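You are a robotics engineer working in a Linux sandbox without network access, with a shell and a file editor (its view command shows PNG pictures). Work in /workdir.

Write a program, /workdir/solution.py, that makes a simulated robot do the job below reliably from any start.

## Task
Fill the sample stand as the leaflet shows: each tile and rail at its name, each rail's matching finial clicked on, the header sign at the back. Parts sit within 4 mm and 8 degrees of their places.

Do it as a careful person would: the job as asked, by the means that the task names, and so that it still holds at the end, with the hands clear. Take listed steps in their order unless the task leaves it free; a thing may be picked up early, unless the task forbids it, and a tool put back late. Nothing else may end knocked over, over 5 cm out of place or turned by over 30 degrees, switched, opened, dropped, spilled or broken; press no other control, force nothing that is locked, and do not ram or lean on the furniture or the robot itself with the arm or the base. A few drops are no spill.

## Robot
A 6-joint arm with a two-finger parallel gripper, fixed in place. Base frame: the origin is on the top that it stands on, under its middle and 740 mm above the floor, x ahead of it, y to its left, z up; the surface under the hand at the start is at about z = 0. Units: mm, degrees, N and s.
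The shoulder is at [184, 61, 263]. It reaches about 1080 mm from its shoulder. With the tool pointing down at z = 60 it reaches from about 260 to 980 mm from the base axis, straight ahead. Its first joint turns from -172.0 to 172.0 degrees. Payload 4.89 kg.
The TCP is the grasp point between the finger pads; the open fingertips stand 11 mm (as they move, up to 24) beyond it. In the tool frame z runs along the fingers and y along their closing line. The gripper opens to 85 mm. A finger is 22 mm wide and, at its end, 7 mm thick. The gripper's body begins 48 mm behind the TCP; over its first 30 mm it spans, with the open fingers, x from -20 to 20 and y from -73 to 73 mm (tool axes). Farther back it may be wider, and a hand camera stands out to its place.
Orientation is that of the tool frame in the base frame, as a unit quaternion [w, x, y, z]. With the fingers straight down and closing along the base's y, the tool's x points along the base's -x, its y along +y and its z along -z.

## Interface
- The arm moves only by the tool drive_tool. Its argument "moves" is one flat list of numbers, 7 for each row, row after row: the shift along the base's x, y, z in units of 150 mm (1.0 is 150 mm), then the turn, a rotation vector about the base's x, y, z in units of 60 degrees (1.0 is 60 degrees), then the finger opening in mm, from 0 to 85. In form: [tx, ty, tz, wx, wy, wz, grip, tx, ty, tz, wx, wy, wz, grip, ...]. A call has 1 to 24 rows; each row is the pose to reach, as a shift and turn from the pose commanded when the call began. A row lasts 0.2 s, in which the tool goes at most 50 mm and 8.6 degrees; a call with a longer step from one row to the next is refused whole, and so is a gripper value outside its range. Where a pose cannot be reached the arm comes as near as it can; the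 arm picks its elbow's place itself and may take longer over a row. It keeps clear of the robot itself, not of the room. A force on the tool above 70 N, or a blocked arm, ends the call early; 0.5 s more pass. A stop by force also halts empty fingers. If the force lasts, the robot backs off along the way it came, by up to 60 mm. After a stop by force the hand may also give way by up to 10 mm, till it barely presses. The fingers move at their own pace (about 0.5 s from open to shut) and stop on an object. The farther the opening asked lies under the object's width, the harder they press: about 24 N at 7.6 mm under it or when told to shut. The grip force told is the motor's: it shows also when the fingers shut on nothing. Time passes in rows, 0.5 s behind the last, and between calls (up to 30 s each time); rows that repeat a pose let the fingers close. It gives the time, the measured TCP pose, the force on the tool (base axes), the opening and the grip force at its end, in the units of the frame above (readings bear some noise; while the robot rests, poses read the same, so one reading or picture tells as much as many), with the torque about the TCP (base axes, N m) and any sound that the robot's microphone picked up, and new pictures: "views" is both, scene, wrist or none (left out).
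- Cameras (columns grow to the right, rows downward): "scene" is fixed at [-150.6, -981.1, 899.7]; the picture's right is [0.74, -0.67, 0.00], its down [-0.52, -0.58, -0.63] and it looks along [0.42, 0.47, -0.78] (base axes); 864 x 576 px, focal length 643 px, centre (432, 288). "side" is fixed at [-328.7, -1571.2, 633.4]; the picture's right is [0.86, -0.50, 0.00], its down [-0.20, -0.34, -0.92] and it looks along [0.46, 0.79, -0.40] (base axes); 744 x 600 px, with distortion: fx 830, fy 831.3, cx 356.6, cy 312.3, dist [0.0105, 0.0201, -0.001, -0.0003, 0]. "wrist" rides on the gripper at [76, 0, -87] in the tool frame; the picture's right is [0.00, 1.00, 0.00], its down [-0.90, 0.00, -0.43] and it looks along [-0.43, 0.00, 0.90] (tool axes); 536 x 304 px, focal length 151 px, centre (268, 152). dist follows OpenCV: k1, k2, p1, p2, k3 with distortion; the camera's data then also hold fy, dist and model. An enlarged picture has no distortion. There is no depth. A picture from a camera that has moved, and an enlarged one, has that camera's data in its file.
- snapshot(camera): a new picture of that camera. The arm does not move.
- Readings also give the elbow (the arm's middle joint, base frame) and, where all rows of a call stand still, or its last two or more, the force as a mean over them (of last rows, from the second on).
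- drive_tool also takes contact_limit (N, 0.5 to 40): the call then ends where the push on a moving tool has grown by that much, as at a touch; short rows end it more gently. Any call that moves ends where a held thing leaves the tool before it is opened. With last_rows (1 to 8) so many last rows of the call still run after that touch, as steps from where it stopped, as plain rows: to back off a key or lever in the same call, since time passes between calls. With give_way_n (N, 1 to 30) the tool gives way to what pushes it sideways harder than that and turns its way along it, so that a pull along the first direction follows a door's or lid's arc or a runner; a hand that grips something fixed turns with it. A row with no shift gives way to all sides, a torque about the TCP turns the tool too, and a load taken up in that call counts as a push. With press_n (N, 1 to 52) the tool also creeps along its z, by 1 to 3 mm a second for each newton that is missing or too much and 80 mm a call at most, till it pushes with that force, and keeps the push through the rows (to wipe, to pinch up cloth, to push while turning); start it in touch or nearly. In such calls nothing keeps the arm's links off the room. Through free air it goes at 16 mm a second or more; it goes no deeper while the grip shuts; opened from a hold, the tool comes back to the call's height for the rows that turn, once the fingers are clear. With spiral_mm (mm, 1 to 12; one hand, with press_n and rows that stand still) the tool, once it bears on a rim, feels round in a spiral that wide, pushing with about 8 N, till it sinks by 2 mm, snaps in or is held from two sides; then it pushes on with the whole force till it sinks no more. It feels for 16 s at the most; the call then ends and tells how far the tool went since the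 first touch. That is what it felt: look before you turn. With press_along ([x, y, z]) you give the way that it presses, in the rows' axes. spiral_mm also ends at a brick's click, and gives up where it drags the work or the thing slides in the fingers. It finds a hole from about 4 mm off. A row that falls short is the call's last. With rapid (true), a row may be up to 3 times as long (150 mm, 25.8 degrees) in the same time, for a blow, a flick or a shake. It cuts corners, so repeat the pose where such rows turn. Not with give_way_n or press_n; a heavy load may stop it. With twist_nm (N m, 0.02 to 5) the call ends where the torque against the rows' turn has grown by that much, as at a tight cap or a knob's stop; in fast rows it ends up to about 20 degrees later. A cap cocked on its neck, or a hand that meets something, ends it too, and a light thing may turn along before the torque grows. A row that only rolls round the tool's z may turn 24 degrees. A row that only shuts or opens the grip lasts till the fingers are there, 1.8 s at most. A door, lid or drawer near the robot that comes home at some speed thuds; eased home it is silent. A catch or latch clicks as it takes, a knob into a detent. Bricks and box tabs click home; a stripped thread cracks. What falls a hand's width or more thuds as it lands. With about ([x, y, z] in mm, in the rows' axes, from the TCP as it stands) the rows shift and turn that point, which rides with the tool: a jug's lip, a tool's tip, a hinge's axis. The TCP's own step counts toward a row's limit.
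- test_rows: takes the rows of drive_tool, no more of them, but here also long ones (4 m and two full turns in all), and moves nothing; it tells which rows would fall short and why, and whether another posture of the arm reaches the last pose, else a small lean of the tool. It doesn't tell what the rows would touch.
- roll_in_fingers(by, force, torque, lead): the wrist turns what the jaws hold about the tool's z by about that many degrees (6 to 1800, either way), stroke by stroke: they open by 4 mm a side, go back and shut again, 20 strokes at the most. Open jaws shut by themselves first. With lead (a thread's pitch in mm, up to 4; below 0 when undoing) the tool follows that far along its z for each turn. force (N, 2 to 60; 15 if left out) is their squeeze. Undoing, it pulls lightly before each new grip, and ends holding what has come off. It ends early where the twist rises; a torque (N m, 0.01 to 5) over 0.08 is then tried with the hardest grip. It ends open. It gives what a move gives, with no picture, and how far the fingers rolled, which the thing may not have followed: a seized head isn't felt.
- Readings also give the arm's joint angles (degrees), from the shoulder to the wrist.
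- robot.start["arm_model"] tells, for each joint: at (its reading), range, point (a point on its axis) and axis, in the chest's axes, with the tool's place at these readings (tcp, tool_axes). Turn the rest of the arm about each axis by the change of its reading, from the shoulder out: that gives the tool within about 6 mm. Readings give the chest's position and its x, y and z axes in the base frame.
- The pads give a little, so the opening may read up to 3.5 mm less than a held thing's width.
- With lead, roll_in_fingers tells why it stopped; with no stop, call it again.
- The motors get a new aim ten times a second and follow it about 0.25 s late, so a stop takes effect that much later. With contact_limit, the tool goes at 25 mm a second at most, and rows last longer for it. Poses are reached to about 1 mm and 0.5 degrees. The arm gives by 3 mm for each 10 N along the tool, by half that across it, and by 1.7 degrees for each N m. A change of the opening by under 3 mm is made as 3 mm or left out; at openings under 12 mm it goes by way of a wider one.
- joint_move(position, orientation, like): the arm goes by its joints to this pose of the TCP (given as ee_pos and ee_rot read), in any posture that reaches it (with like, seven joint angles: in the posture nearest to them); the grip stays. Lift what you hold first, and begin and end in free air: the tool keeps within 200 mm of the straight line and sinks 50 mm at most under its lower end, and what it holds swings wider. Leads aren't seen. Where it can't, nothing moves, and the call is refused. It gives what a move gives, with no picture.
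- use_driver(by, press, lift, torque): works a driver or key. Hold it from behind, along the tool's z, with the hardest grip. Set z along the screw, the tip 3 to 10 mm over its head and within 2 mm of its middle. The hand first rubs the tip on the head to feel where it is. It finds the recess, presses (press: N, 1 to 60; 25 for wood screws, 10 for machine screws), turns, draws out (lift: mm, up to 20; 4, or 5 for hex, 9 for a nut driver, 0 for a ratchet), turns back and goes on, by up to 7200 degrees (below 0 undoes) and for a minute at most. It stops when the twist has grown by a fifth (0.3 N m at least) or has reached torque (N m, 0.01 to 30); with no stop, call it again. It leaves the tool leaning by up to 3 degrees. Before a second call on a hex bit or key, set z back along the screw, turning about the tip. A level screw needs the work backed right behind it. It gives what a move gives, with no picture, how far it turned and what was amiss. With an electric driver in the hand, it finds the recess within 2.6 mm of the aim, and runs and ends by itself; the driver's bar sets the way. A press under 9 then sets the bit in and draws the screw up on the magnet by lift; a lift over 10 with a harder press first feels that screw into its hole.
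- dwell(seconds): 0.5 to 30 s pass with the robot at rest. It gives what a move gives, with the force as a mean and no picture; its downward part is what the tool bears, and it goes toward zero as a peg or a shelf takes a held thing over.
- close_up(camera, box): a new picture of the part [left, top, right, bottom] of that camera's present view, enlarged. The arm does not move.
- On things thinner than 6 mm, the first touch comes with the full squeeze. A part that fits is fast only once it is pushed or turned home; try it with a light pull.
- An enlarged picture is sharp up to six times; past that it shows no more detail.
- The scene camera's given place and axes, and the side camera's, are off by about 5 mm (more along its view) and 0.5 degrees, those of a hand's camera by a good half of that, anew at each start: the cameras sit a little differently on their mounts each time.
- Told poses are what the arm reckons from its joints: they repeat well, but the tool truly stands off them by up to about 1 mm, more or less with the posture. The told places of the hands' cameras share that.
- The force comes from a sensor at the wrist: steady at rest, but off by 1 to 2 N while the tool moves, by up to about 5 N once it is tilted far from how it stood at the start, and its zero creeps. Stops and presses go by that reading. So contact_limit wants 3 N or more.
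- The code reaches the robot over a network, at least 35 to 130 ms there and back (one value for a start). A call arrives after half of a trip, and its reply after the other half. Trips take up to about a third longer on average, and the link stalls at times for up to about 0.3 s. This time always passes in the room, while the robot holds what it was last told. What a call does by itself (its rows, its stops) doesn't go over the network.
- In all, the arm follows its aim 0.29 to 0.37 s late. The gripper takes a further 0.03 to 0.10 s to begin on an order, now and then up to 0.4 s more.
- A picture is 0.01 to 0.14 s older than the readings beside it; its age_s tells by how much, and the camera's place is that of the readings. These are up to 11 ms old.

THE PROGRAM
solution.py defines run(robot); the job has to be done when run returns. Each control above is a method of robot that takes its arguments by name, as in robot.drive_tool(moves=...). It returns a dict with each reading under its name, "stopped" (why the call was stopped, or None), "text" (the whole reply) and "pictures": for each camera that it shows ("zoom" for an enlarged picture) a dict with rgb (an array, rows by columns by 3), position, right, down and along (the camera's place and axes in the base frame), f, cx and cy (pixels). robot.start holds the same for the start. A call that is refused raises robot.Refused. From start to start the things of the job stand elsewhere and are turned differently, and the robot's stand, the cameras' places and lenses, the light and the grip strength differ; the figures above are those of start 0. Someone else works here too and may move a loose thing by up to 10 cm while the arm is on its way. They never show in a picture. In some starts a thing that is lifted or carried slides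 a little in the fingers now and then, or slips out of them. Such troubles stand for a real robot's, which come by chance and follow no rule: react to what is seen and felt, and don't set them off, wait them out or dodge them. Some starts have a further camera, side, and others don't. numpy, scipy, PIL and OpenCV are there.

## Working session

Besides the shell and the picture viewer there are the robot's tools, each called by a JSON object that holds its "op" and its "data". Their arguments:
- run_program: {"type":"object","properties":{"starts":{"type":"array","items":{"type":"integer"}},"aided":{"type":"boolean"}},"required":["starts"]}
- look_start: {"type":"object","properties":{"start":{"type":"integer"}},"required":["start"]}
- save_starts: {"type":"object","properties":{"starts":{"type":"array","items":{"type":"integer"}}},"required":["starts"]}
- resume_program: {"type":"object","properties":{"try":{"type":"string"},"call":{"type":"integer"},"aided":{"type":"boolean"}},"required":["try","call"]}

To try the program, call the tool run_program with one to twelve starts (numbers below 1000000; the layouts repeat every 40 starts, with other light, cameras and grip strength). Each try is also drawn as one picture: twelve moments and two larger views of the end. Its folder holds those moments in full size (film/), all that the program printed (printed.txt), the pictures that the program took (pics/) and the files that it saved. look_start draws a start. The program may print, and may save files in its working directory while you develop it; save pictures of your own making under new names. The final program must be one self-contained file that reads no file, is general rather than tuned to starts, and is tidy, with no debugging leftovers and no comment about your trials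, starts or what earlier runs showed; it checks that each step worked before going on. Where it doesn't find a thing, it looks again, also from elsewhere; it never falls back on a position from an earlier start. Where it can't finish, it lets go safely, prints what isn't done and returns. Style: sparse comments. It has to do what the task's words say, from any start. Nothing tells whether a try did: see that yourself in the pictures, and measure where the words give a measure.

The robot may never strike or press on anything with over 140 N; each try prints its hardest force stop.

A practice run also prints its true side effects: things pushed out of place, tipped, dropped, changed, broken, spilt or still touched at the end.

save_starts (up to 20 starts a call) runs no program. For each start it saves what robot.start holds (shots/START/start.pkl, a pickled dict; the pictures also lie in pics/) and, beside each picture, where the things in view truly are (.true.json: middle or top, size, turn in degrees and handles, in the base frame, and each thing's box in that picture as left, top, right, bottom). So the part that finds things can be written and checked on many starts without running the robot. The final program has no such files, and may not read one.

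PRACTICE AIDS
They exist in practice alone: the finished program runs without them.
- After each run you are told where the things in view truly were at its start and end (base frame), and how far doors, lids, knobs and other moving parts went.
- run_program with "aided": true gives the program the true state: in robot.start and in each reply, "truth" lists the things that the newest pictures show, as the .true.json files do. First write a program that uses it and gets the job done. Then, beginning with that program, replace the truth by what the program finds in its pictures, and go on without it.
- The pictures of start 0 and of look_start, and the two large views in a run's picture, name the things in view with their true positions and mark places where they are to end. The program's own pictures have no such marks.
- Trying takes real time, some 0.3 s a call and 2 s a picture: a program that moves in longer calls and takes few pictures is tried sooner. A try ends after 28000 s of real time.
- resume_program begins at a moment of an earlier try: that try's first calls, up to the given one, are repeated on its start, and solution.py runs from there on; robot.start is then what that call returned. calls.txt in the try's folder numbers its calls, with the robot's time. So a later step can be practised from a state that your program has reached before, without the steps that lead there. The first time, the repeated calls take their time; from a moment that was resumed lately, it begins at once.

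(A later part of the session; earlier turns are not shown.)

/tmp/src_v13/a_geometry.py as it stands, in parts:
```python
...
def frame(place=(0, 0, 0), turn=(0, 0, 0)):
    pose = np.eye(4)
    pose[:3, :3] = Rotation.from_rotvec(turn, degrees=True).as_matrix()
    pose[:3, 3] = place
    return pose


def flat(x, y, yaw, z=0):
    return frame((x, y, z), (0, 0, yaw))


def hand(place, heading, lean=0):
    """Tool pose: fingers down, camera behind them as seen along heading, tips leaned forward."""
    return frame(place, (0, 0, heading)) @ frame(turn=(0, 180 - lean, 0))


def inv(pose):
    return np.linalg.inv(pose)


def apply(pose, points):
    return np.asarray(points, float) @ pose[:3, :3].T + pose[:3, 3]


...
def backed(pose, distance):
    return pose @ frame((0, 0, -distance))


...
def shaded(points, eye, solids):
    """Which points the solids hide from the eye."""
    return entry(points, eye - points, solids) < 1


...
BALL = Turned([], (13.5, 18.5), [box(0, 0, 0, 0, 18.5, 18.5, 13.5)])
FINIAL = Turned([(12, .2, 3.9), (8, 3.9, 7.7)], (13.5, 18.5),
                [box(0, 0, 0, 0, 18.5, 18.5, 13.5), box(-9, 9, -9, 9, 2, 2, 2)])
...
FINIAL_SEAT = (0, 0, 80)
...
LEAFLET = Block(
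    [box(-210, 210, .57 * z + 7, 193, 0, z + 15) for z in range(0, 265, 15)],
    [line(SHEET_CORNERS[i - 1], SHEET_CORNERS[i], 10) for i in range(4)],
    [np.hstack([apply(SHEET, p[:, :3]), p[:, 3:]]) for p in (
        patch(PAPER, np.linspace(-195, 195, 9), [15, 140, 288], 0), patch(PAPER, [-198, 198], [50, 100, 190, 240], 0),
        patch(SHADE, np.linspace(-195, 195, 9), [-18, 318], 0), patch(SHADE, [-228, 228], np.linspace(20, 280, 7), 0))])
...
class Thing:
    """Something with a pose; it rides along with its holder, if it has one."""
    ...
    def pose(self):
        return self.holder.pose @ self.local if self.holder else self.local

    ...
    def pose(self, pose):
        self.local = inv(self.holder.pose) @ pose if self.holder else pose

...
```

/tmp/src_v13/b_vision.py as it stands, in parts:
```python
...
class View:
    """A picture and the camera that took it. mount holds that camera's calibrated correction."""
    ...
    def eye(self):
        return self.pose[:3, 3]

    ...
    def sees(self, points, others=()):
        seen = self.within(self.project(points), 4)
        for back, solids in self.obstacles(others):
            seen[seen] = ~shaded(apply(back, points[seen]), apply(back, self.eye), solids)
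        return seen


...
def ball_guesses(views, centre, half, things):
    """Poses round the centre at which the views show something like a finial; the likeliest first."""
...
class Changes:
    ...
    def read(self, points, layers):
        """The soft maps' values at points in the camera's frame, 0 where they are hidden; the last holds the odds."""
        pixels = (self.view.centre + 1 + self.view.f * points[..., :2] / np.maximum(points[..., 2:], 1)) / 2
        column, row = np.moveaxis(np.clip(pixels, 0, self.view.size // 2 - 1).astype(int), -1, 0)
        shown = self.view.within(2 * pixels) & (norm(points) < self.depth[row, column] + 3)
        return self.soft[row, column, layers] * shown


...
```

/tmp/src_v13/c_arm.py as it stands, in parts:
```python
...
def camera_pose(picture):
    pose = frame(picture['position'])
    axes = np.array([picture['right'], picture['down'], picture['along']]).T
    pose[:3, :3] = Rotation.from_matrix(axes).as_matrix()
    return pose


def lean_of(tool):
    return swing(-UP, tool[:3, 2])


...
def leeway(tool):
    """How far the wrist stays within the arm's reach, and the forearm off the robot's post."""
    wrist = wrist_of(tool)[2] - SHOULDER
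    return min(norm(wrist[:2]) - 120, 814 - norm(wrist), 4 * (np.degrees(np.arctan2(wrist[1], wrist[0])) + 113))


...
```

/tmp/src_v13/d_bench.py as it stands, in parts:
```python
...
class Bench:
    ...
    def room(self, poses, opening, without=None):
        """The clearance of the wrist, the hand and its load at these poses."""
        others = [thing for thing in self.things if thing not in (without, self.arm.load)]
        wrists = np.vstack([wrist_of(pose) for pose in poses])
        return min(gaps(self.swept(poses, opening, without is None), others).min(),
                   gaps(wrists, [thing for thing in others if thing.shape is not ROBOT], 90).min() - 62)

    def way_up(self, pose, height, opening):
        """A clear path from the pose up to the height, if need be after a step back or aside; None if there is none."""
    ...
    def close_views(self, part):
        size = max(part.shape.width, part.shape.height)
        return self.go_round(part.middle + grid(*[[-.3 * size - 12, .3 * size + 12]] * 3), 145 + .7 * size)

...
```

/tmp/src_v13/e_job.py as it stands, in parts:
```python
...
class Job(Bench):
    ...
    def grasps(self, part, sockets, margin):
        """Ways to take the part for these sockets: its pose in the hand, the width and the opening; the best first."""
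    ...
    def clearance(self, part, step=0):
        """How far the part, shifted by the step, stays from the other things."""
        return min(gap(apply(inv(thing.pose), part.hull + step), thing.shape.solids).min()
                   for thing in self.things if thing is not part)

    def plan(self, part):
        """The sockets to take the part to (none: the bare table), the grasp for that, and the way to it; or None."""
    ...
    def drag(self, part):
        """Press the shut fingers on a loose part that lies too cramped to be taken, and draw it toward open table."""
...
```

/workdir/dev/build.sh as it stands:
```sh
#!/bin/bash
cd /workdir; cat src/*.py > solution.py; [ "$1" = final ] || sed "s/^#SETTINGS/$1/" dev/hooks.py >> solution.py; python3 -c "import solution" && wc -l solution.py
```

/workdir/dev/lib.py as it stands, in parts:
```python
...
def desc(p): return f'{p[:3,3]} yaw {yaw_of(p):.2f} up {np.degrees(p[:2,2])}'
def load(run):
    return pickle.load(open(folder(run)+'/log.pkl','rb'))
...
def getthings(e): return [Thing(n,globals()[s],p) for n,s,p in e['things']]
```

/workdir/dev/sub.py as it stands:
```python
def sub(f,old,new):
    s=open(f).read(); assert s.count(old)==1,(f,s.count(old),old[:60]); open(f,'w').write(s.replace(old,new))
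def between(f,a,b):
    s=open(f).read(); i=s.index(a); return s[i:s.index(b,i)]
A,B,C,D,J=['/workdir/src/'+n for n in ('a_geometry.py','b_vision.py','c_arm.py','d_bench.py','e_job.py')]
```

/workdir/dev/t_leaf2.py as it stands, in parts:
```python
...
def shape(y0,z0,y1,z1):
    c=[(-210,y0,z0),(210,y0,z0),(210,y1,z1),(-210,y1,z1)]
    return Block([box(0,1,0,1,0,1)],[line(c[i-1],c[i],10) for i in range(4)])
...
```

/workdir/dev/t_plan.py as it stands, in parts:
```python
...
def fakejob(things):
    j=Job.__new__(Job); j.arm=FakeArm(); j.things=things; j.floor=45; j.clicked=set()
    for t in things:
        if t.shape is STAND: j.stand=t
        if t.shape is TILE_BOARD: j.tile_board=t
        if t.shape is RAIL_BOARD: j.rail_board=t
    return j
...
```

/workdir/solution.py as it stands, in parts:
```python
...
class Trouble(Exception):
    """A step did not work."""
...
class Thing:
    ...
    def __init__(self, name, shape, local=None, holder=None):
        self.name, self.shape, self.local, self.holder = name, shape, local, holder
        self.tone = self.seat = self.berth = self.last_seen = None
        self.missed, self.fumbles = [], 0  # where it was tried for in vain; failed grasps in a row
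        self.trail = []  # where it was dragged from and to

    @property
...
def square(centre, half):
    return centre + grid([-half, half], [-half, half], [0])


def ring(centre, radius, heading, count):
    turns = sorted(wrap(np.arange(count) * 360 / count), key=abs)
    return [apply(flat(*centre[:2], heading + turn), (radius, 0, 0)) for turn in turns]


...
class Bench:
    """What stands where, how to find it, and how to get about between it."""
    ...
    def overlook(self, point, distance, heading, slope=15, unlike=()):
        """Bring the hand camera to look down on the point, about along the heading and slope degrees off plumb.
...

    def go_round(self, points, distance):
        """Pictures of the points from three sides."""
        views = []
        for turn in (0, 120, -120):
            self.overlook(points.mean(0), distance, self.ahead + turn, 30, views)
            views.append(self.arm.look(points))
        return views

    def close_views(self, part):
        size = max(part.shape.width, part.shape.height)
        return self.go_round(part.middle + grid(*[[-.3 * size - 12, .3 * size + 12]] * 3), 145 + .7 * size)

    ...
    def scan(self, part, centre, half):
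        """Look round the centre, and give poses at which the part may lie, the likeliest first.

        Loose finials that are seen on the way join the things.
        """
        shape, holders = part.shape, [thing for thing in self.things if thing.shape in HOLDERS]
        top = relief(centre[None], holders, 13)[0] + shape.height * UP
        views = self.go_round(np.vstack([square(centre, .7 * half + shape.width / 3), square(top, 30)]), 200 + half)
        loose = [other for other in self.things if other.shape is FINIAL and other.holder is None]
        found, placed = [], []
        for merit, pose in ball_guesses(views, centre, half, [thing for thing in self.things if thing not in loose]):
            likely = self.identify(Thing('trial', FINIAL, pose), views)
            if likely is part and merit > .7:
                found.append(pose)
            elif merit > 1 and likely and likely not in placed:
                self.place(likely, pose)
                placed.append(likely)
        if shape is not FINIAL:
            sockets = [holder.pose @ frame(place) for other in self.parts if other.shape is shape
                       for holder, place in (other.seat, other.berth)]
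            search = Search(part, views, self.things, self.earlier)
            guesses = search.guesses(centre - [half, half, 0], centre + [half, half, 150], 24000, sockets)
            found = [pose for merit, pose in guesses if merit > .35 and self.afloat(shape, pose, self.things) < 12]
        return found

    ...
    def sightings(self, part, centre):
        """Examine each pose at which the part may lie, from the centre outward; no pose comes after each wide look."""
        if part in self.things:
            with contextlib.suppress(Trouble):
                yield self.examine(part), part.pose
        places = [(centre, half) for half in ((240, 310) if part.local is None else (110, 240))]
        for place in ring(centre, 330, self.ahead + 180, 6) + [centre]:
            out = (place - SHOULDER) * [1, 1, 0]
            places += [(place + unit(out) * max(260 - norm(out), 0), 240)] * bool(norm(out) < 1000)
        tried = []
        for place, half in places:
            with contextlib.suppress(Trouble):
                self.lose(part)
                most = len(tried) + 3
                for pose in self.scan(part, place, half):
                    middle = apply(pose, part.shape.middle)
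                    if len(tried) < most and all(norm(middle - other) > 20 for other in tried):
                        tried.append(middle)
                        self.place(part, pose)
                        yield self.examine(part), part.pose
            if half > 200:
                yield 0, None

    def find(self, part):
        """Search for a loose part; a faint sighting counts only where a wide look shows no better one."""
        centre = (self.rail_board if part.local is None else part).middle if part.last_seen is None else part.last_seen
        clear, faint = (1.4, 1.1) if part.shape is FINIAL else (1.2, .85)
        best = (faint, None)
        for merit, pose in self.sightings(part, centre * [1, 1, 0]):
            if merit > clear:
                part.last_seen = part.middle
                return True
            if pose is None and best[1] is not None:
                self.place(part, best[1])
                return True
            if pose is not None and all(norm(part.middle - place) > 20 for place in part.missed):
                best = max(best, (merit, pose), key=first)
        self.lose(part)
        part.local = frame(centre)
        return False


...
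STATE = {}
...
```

```bash
cd /workdir; sed -n 1,40p dev/t_plan.py; cat > /tmp/a.py <<'E'
exec(open('/workdir/dev/lib.py').read())
L=load('44:294'); e=[x for x in L if x['camera']=='wrist'][-1]
things=[t for t in getthings(e) if t.name!='brass finial']
print([desc(t.pose) for t in things if t.name in('leaflet','wall')], e['mount'][:3,3])
lens=inv(e['tool'])@e['told']
d='/workdir/runs/043_start294/pics/'
def pv(n):
    j=json.load(open(f'{d}{n}_zoom.json')); j['rgb']=np.array(Image.open(f'{d}{n}_zoom.png').convert('RGB')); c=camera_pose(j)
    return View(j,c,Thing('wrist',None,e['mount']),c@inv(lens),85)
for ns,c in (((796,804,812),(-65,-550,0)),((858,),(100,-715,0)),((812,),(-65,-550,0))):
    vs=[pv(n) for n in ns]
    print(ns,[v.sees(np.array([[40,-574,16.]]),things)[0] for v in vs])
    for m,p in ball_guesses(vs,np.array(c,float),240,things)[:4]: print('  ',round(m,2),apply(p,BALL.middle))
E
python3 /tmp/a.py
```

```text
exec(open('/workdir/dev/lib.py').read())
class FakeArm:
    load=None; opening=85; grip=85
    def __init__(s): s.aim=hand((450,-200,250),-90); s.lens=frame((76,0,-87))
    def reaches(s,*path): return strain(path[-1])<np.inf
    def shortfalls(s,path): return [i for i,p in enumerate(path) if leeway(p)<0]
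def fakejob(things):
    j=Job.__new__(Job); j.arm=FakeArm(); j.things=things; j.floor=45; j.clicked=set()
    for t in things:
        if t.shape is STAND: j.stand=t
        if t.shape is TILE_BOARD: j.tile_board=t
        if t.shape is RAIL_BOARD: j.rail_board=t
    return j
if __name__=='__main__':
  L=load('10:54'); th=getthings(L[60]); j=fakejob(th); by={t.name:t for t in th}
  def show(p):
    t0=time.time()
    try:
        so,(held,w,o),path=j.plan(p); tool=p.pose@inv(held)
        print(p.name,'->',so[0].holder.name if so else 'table',w,o,'tcp in part',inv(held)[:3,3],inv(held)[:3,2],'lean',lean_of(tool),'room',round(j.room([tool],w,p),1),round(time.time()-t0,1),'s')
    except Trouble as e: print(p.name,e,round(time.time()-t0,1),'s')
  def lying(p,x,y,yaw,tilt=90,z=None):
    p.holder=None; p.local=flat(x,y,yaw)@frame(turn=(tilt,0,0))@frame(-p.shape.middle); p.local=raised(p.local,-p.hull[:,2].min()+(z or 0))
  p=by['red tile']; p.seat=(j.stand,TILE_SEATS[4]); p.berth=(j.tile_board,TILE_BERTHS[0])
  for yaw in (0,90,180,270): lying(p,520,-100,yaw); show(p)
  lying(p,520,-180,0); show(p)
  p=by['header sign']; p.seat=(j.stand,SIGN_SEAT); p.berth=(j.tile_board,SIGN_BERTH)
  for yaw in (0,90): lying(p,620,-50,yaw); show(p)
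  p.holder=j.tile_board; p.local=berths(p)[2].local; show(p)
  p.local=berths(p)[0].local; show(p)
  p=by['brass rail']; p.seat=(j.stand,RAIL_SEATS[2]); p.berth=(j.rail_board,RAIL_BERTHS[0])
  for yaw in (0,90,180,270): lying(p,420,-120,yaw); show(p)
  j.things.remove(p)
  p=Thing('copper finial',FINIAL); p.seat=(by['copper rail'],FINIAL_SEAT); j.things.append(p)
  p.local=frame((326.6,-287,8.7),(0,53,0)); show(p)
  p.local=frame((420,-120,0)); show(p)
  lying(p,420,-120,30,86); show(p)
  p.local=frame((900,200,0)); show(p)
['[ 514.8  -294.61    0.  ] yaw 180.00 up [0. 0.]', '[ 298.13 -449.93    0.  ] yaw 173.99 up [0. 0.]'] [0.68 4.6  5.14]
(796, 804, 812) [np.False_, np.False_, np.True_]
   0.77 [  37.71 -584.09   13.33]
   0.73 [  35.66 -570.17   22.17]
   0.52 [-239.73 -477.68   13.6 ]
   0.4 [-104.1  -382.07   16.15]
(858,) [np.True_]
   0.77 [  43.14 -569.52   17.62]
   0.66 [-103.14 -549.25   18.48]
   0.58 [-103.3  -565.44   17.72]
   0.53 [-104.04 -523.93   17.24]
(812,) [np.True_]
   0.77 [  37.71 -584.09   13.33]
   0.73 [  35.66 -570.17   22.17]
   0.65 [-103.76 -495.86   19.72]
   0.64 [-249.84 -339.26   15.82]
```

```bash
cd /workdir; cat > /tmp/f.py <<'E'
__name__='x'
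exec(open('/workdir/dev/t_plan.py').read())
L=load('44:294'); e=[x for x in L if x['camera']=='wrist'][-1]
things=[t for t in getthings(e) if t.name!='brass finial']
j=fakejob(things); j.arm.lens=inv(e['tool'])@e['told']; j.arm.aim=hand((100,-400,300),-90)
by={t.name:t for t in things}
def follow(path,opening=None): j.arm.aim=path[-1]
j.follow=follow; j.unwind=lambda:None
class V: pass
def look(points):
    v=V(); v.eye=(j.arm.aim@j.arm.lens)[:3,3]; c=points.mean(0)
    print('   eye',v.eye.round(),'hidden',bool(shaded(apply(inv(by['leaflet'].pose),[c]),apply(inv(by['leaflet'].pose),v.eye),LEAFLET.solids)[0]),flush=True); return v
j.arm.look=look
p=Thing('brass finial',FINIAL); p.seat=(by['brass rail'],FINIAL_SEAT); j.things.append(p)
E
cat > /tmp/a.py <<'E'
exec(open('/tmp/f.py').read())
for xy in ((40,-574),(35,-500),(-30,-480),(0,-600)):
    p.local=flat(*xy,180,13.5)@frame(turn=(86,0,0))@frame(-FINIAL.middle); print(p.middle,p.pose[:3,2])
    t0=time.time()
    try: j.close_views(p)
    except Trouble as t: print('  ',t)
    r=j.plan(p); print('  plan',r and (len(r[0]),r[1][1:],lean_of(r[2][-1]),r[2][-1][:3,3]),round(time.time()-t0))
E
python3 /tmp/a.py
```

```text
[  40.  -574.    13.5] [0.   1.   0.07]
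   eye [  40. -424.  274.] hidden False
   eye [ -74. -554.  213.] hidden False
   eye [  40. -574.  184.] hidden False
  plan None 69
[  35.  -500.    13.5] [0.   1.   0.07]
   eye [  35. -385.  213.] hidden False
   eye [ -49. -515.  162.] hidden False
   eye [  87. -530.  237.] hidden False
  plan None 58
[ -30.  -480.    13.5] [0.   1.   0.07]
   eye [  54. -465.  162.] hidden False
   eye [ -68. -502.  179.] hidden False
   eye [  25. -546.  162.] hidden False
  plan (0, (27.0, 41.0), array([ 3.91, 15.01, -0.  ]), array([ -15.08, -479.89,   69.32])) 5
[   0.  -600.    13.5] [0.   1.   0.07]
   eye [ -39. -491.  213.] hidden False
   no clear way leads there
  plan (0, (27.0, 41.0), array([-15.,   0.,   0.]), array([   0.  , -586.12,   65.31])) 9
```

```bash
cd /workdir; cat > /tmp/a.py <<'E'
exec(open('/tmp/f.py').read())
lf=by['leaflet']
for xy in ((40,-574),(35,-500)):
    p.local=flat(*xy,180,13.5)@frame(turn=(86,0,0))@frame(-FINIAL.middle); print(p.middle,'in leaflet frame',apply(inv(lf.pose),p.middle),'clear',j.clearance(p))
    j.arm.aim=hand((100,-400,300),-90)
    def mv(path,**k): j.arm.aim=j.arm.pose=path[-1]; return False
    j.arm.move=mv; j.arm.drive=lambda poses,**k: print('  drag to',poses[-1][:3,3],lean_of(poses[-1]))
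    print(j.drag(p),p.trail); p.trail=[]
    p.local=flat(*xy,180,13.5)@frame(turn=(86,0,0))@frame(-FINIAL.middle)
    for m in (.8,):
      for k,(held,w,o) in enumerate(itertools.islice(j.grasps(p,[],m),6)):
        tool=p.pose@inv(held); g=backed(tool,40)
        print('   grasp',lean_of(tool),'room',round(j.room([tool],w,p),1),'leeway',round(leeway(tool)),'goalroom',round(j.room([g],o),1),'up',[h for h in (0,110,170,240,290,350) if j.way_up(g,h,o)])
E
python3 /tmp/a.py
```

```text
[  40.  -574.    13.5] in leaflet frame [243.71 150.43  13.5 ] clear 19.865317957908758
False []
[  35.  -500.    13.5] in leaflet frame [256.44  77.36  13.5 ] clear 32.590611359859
False []
```

```bash
cd /workdir; cat > /tmp/e.py <<'E'
exec(open('/workdir/dev/sub.py').read())
sub(D,between(D,"    def go_round","    def close_views"),'''    def go_round(self, points, distance, turn=0, least=2):
        """Pictures of the points from three sides, or from as many as the arm can get to."""
        views = []
        for side in (0, 120, -120):
            with contextlib.suppress(Trouble):
                self.overlook(points.mean(0), distance, self.ahead + turn + side, 30, views)
                views.append(self.arm.look(points))
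        if len(views) < least:
            raise Trouble('it cannot be seen from enough sides')
        return views

''')
sub(D,"""        views = self.go_round(np.vstack([square(centre, .7 * half + shape.width / 3), square(top, 30)]), 200 + half)
""","""        points = np.vstack([square(centre, .7 * half + shape.width / 3), square(top, 30)])
        views = self.go_round(points, 200 + half, 40 * part.searches, 1)
""")
sub(D,"if likely is part and merit > .7:","if likely is part and merit > .7 - .05 * part.searches:")
sub(D,"ring(centre, 330, self.ahead + 180, 6) + [centre]","ring(centre, 330 - 50 * part.searches, self.ahead + 180 + 30 * part.searches, 6) + [centre]")
sub(D,"""        part.local = frame(centre)
        return False""","""        part.local, part.searches = frame(centre), part.searches + 1
        return False""")
sub(A,"""        self.trail = []  # where it was dragged from and to
""","""        self.trail, self.searches = [], 0  # where it was dragged from and to; searches in vain
""")
E
python3 /tmp/e.py; awk 'length>120' src/*.py
cat > /tmp/hook_extra.py <<'E'

_scan0 = Bench.scan
def scan(self, part, centre, half):
    found = _scan0(self, part, centre, half)
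    return [] if part.name == 'brass finial' and part.searches < 1 else found
Bench.scan = scan
_place0 = Bench.place
def place(self, part, pose, holder=None):
    if part.name == 'brass finial' and part.searches < 1: return
    _place0(self, part, pose, holder)
Bench.place = place
E
dev/build.sh "DROPS = ['finial', 'tile']"; cat /tmp/hook_extra.py >> solution.py; python3 -c "import solution"
```

```text
2273 solution.py
```

{"op": "run_program", "data": {"starts": [294,278], "aided": true}}

```text
start 294: the program ran to its end; ended at 1323 s after 796 calls; force stops 0; side effects: none; picture: runs/045_start294/film.png
truly, at the start (base frame, mm): sample stand middle [520.0, -300.0, 45.0], turned 180.0 degrees; blue enamel tile middle [769.0, -322.0, 47.0], turned -178.0 degrees; red enamel tile middle [867.0, -380.0, 47.0], turned -178.0 degrees; cream enamel tile middle [768.0, -262.0, 47.0], turned -178.0 degrees; green enamel tile middle [864.0, -260.0, 47.0], turned -178.0 degrees; black enamel tile middle [771.0, -382.0, 47.0], turned -178.0 degrees; yellow enamel tile middle [865.0, -320.0, 47.0], turned -178.0 degrees; header sign middle [821.0, -436.0, 49.0], turned -178.0 degrees; brass rail sample middle [230.0, -370.0, 56.0], turned -180.0 degrees; copper rail sample middle [175.0, -370.0, 56.0], turned -180.0 degrees; nickel rail sample middle [285.0, -370.0, 56.0], turned -180.0 degrees; brass finial middle [32.0, -387.0, 16.0], turned -166.0 degrees; copper finial middle [339.0, -287.0, 18.0], turned 80.0 degrees; nickel finial middle [294.0, -145.0, 16.0], turned 120.0 degrees; stand leaflet middle [289.0, -554.0, 133.0], turned 174.0 degrees; rail board middle [230.0, -320.0, 15.0], turned -180.0 degrees
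truly, at the end (base frame, mm): sample stand middle [520.0, -300.0, 45.0], turned -180.0 degrees; blue enamel tile middle [645.0, -249.0, 46.0], turned 180.0 degrees; red enamel tile middle [575.0, -249.0, 46.0], turned 180.0 degrees; cream enamel tile middle [506.0, -249.0, 46.0], turned -180.0 degrees; green enamel tile middle [645.0, -304.0, 70.0], turned 180.0 degrees; black enamel tile middle [575.0, -304.0, 70.0], turned 180.0 degrees; yellow enamel tile middle [505.0, -304.0, 70.0], turned 180.0 degrees; header sign middle [575.0, -362.0, 112.0], turned -180.0 degrees; brass rail sample middle [405.0, -246.0, 55.0], turned 180.0 degrees; copper rail sample middle [405.0, -300.0, 55.0], turned -178.0 degrees; nickel rail sample middle [405.0, -354.0, 55.0], turned 180.0 degrees; brass finial middle [405.0, -246.0, 106.0], turned -45.0 degrees; copper finial middle [405.0, -300.0, 106.0], turned 99.0 degrees; nickel finial middle [405.0, -354.0, 106.0], turned 111.0 degrees; tile board middle [818.0, -336.0, 14.0], turned -178.0 degrees; rail board middle [230.0, -320.0, 15.0], turned -180.0 degrees
black tile: it slipped out of the fingers (forced)
copper finial: it slipped out of the fingers (forced)
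brass finial: it is not to be found
The stand is filled.
[1323] END real 843 cpu 216

start 278: the program ran to its end; ended at 1082 s after 645 calls; force stops 0; side effects: none; picture: runs/045_start278/film.png
truly, at the start (base frame, mm): sample stand middle [311.0, -483.0, 45.0], turned -91.0 degrees; blue enamel tile middle [305.0, -223.0, 47.0], turned -90.0 degrees; red enamel tile middle [365.0, -127.0, 47.0], turned -90.0 degrees; cream enamel tile middle [245.0, -223.0, 47.0], turned -90.0 degrees; green enamel tile middle [245.0, -127.0, 47.0], turned -90.0 degrees; black enamel tile middle [365.0, -223.0, 47.0], turned -90.0 degrees; yellow enamel tile middle [305.0, -127.0, 47.0], turned -90.0 degrees; header sign middle [420.0, -175.0, 49.0], turned -90.0 degrees; brass rail sample middle [370.0, -770.0, 56.0], turned -90.0 degrees; copper rail sample middle [370.0, -825.0, 56.0], turned -90.0 degrees; nickel rail sample middle [370.0, -715.0, 56.0], turned -90.0 degrees; brass finial middle [175.0, -808.0, 16.0], turned -65.0 degrees; copper finial middle [175.0, -753.0, 16.0], turned -136.0 degrees; nickel finial middle [275.0, -770.0, 25.0], turned 90.0 degrees; tile board middle [320.0, -175.0, 14.0], turned -90.0 degrees; stand leaflet middle [560.0, -727.0, 133.0], turned -90.0 degrees
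truly, at the end (base frame, mm): sample stand middle [311.0, -483.0, 45.0], turned -91.0 degrees; blue enamel tile middle [261.0, -358.0, 46.0], turned -90.0 degrees; red enamel tile middle [261.0, -428.0, 46.0], turned -90.0 degrees; cream enamel tile middle [260.0, -497.0, 46.0], turned -91.0 degrees; green enamel tile middle [316.0, -359.0, 70.0], turned -90.0 degrees; black enamel tile middle [316.0, -429.0, 70.0], turned -91.0 degrees; yellow enamel tile middle [315.0, -498.0, 70.0], turned -90.0 degrees; header sign middle [371.0, -428.0, 112.0], turned -90.0 degrees; brass rail sample middle [256.0, -597.0, 55.0], turned -91.0 degrees; copper rail sample middle [310.0, -598.0, 55.0], turned -89.0 degrees; nickel rail sample middle [364.0, -599.0, 55.0], turned -91.0 degrees; brass finial middle [256.0, -597.0, 106.0], turned -66.0 degrees; copper finial middle [310.0, -598.0, 106.0], turned -125.0 degrees; nickel finial middle [364.0, -599.0, 106.0], turned 127.0 degrees; tile board middle [320.0, -175.0, 14.0], turned -90.0 degrees; rail board middle [320.0, -770.0, 15.0], turned -90.0 degrees
green tile: it slipped out of the fingers (forced)
nickel finial: it slipped out of the fingers
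nickel finial: it slipped out of the fingers
brass finial: it is not to be found
The stand is filled.
[1082] END real 706 cpu 198
```

```bash
cd /workdir; dev/build.sh final; cp -r src /tmp/src_v14; cp solution.py /tmp/final_v14.py; awk 'length>120' solution.py | wc -l; grep -c "truth\|pickle\|open(\|STATE" solution.py
```

```text
2094 solution.py
0
0
```

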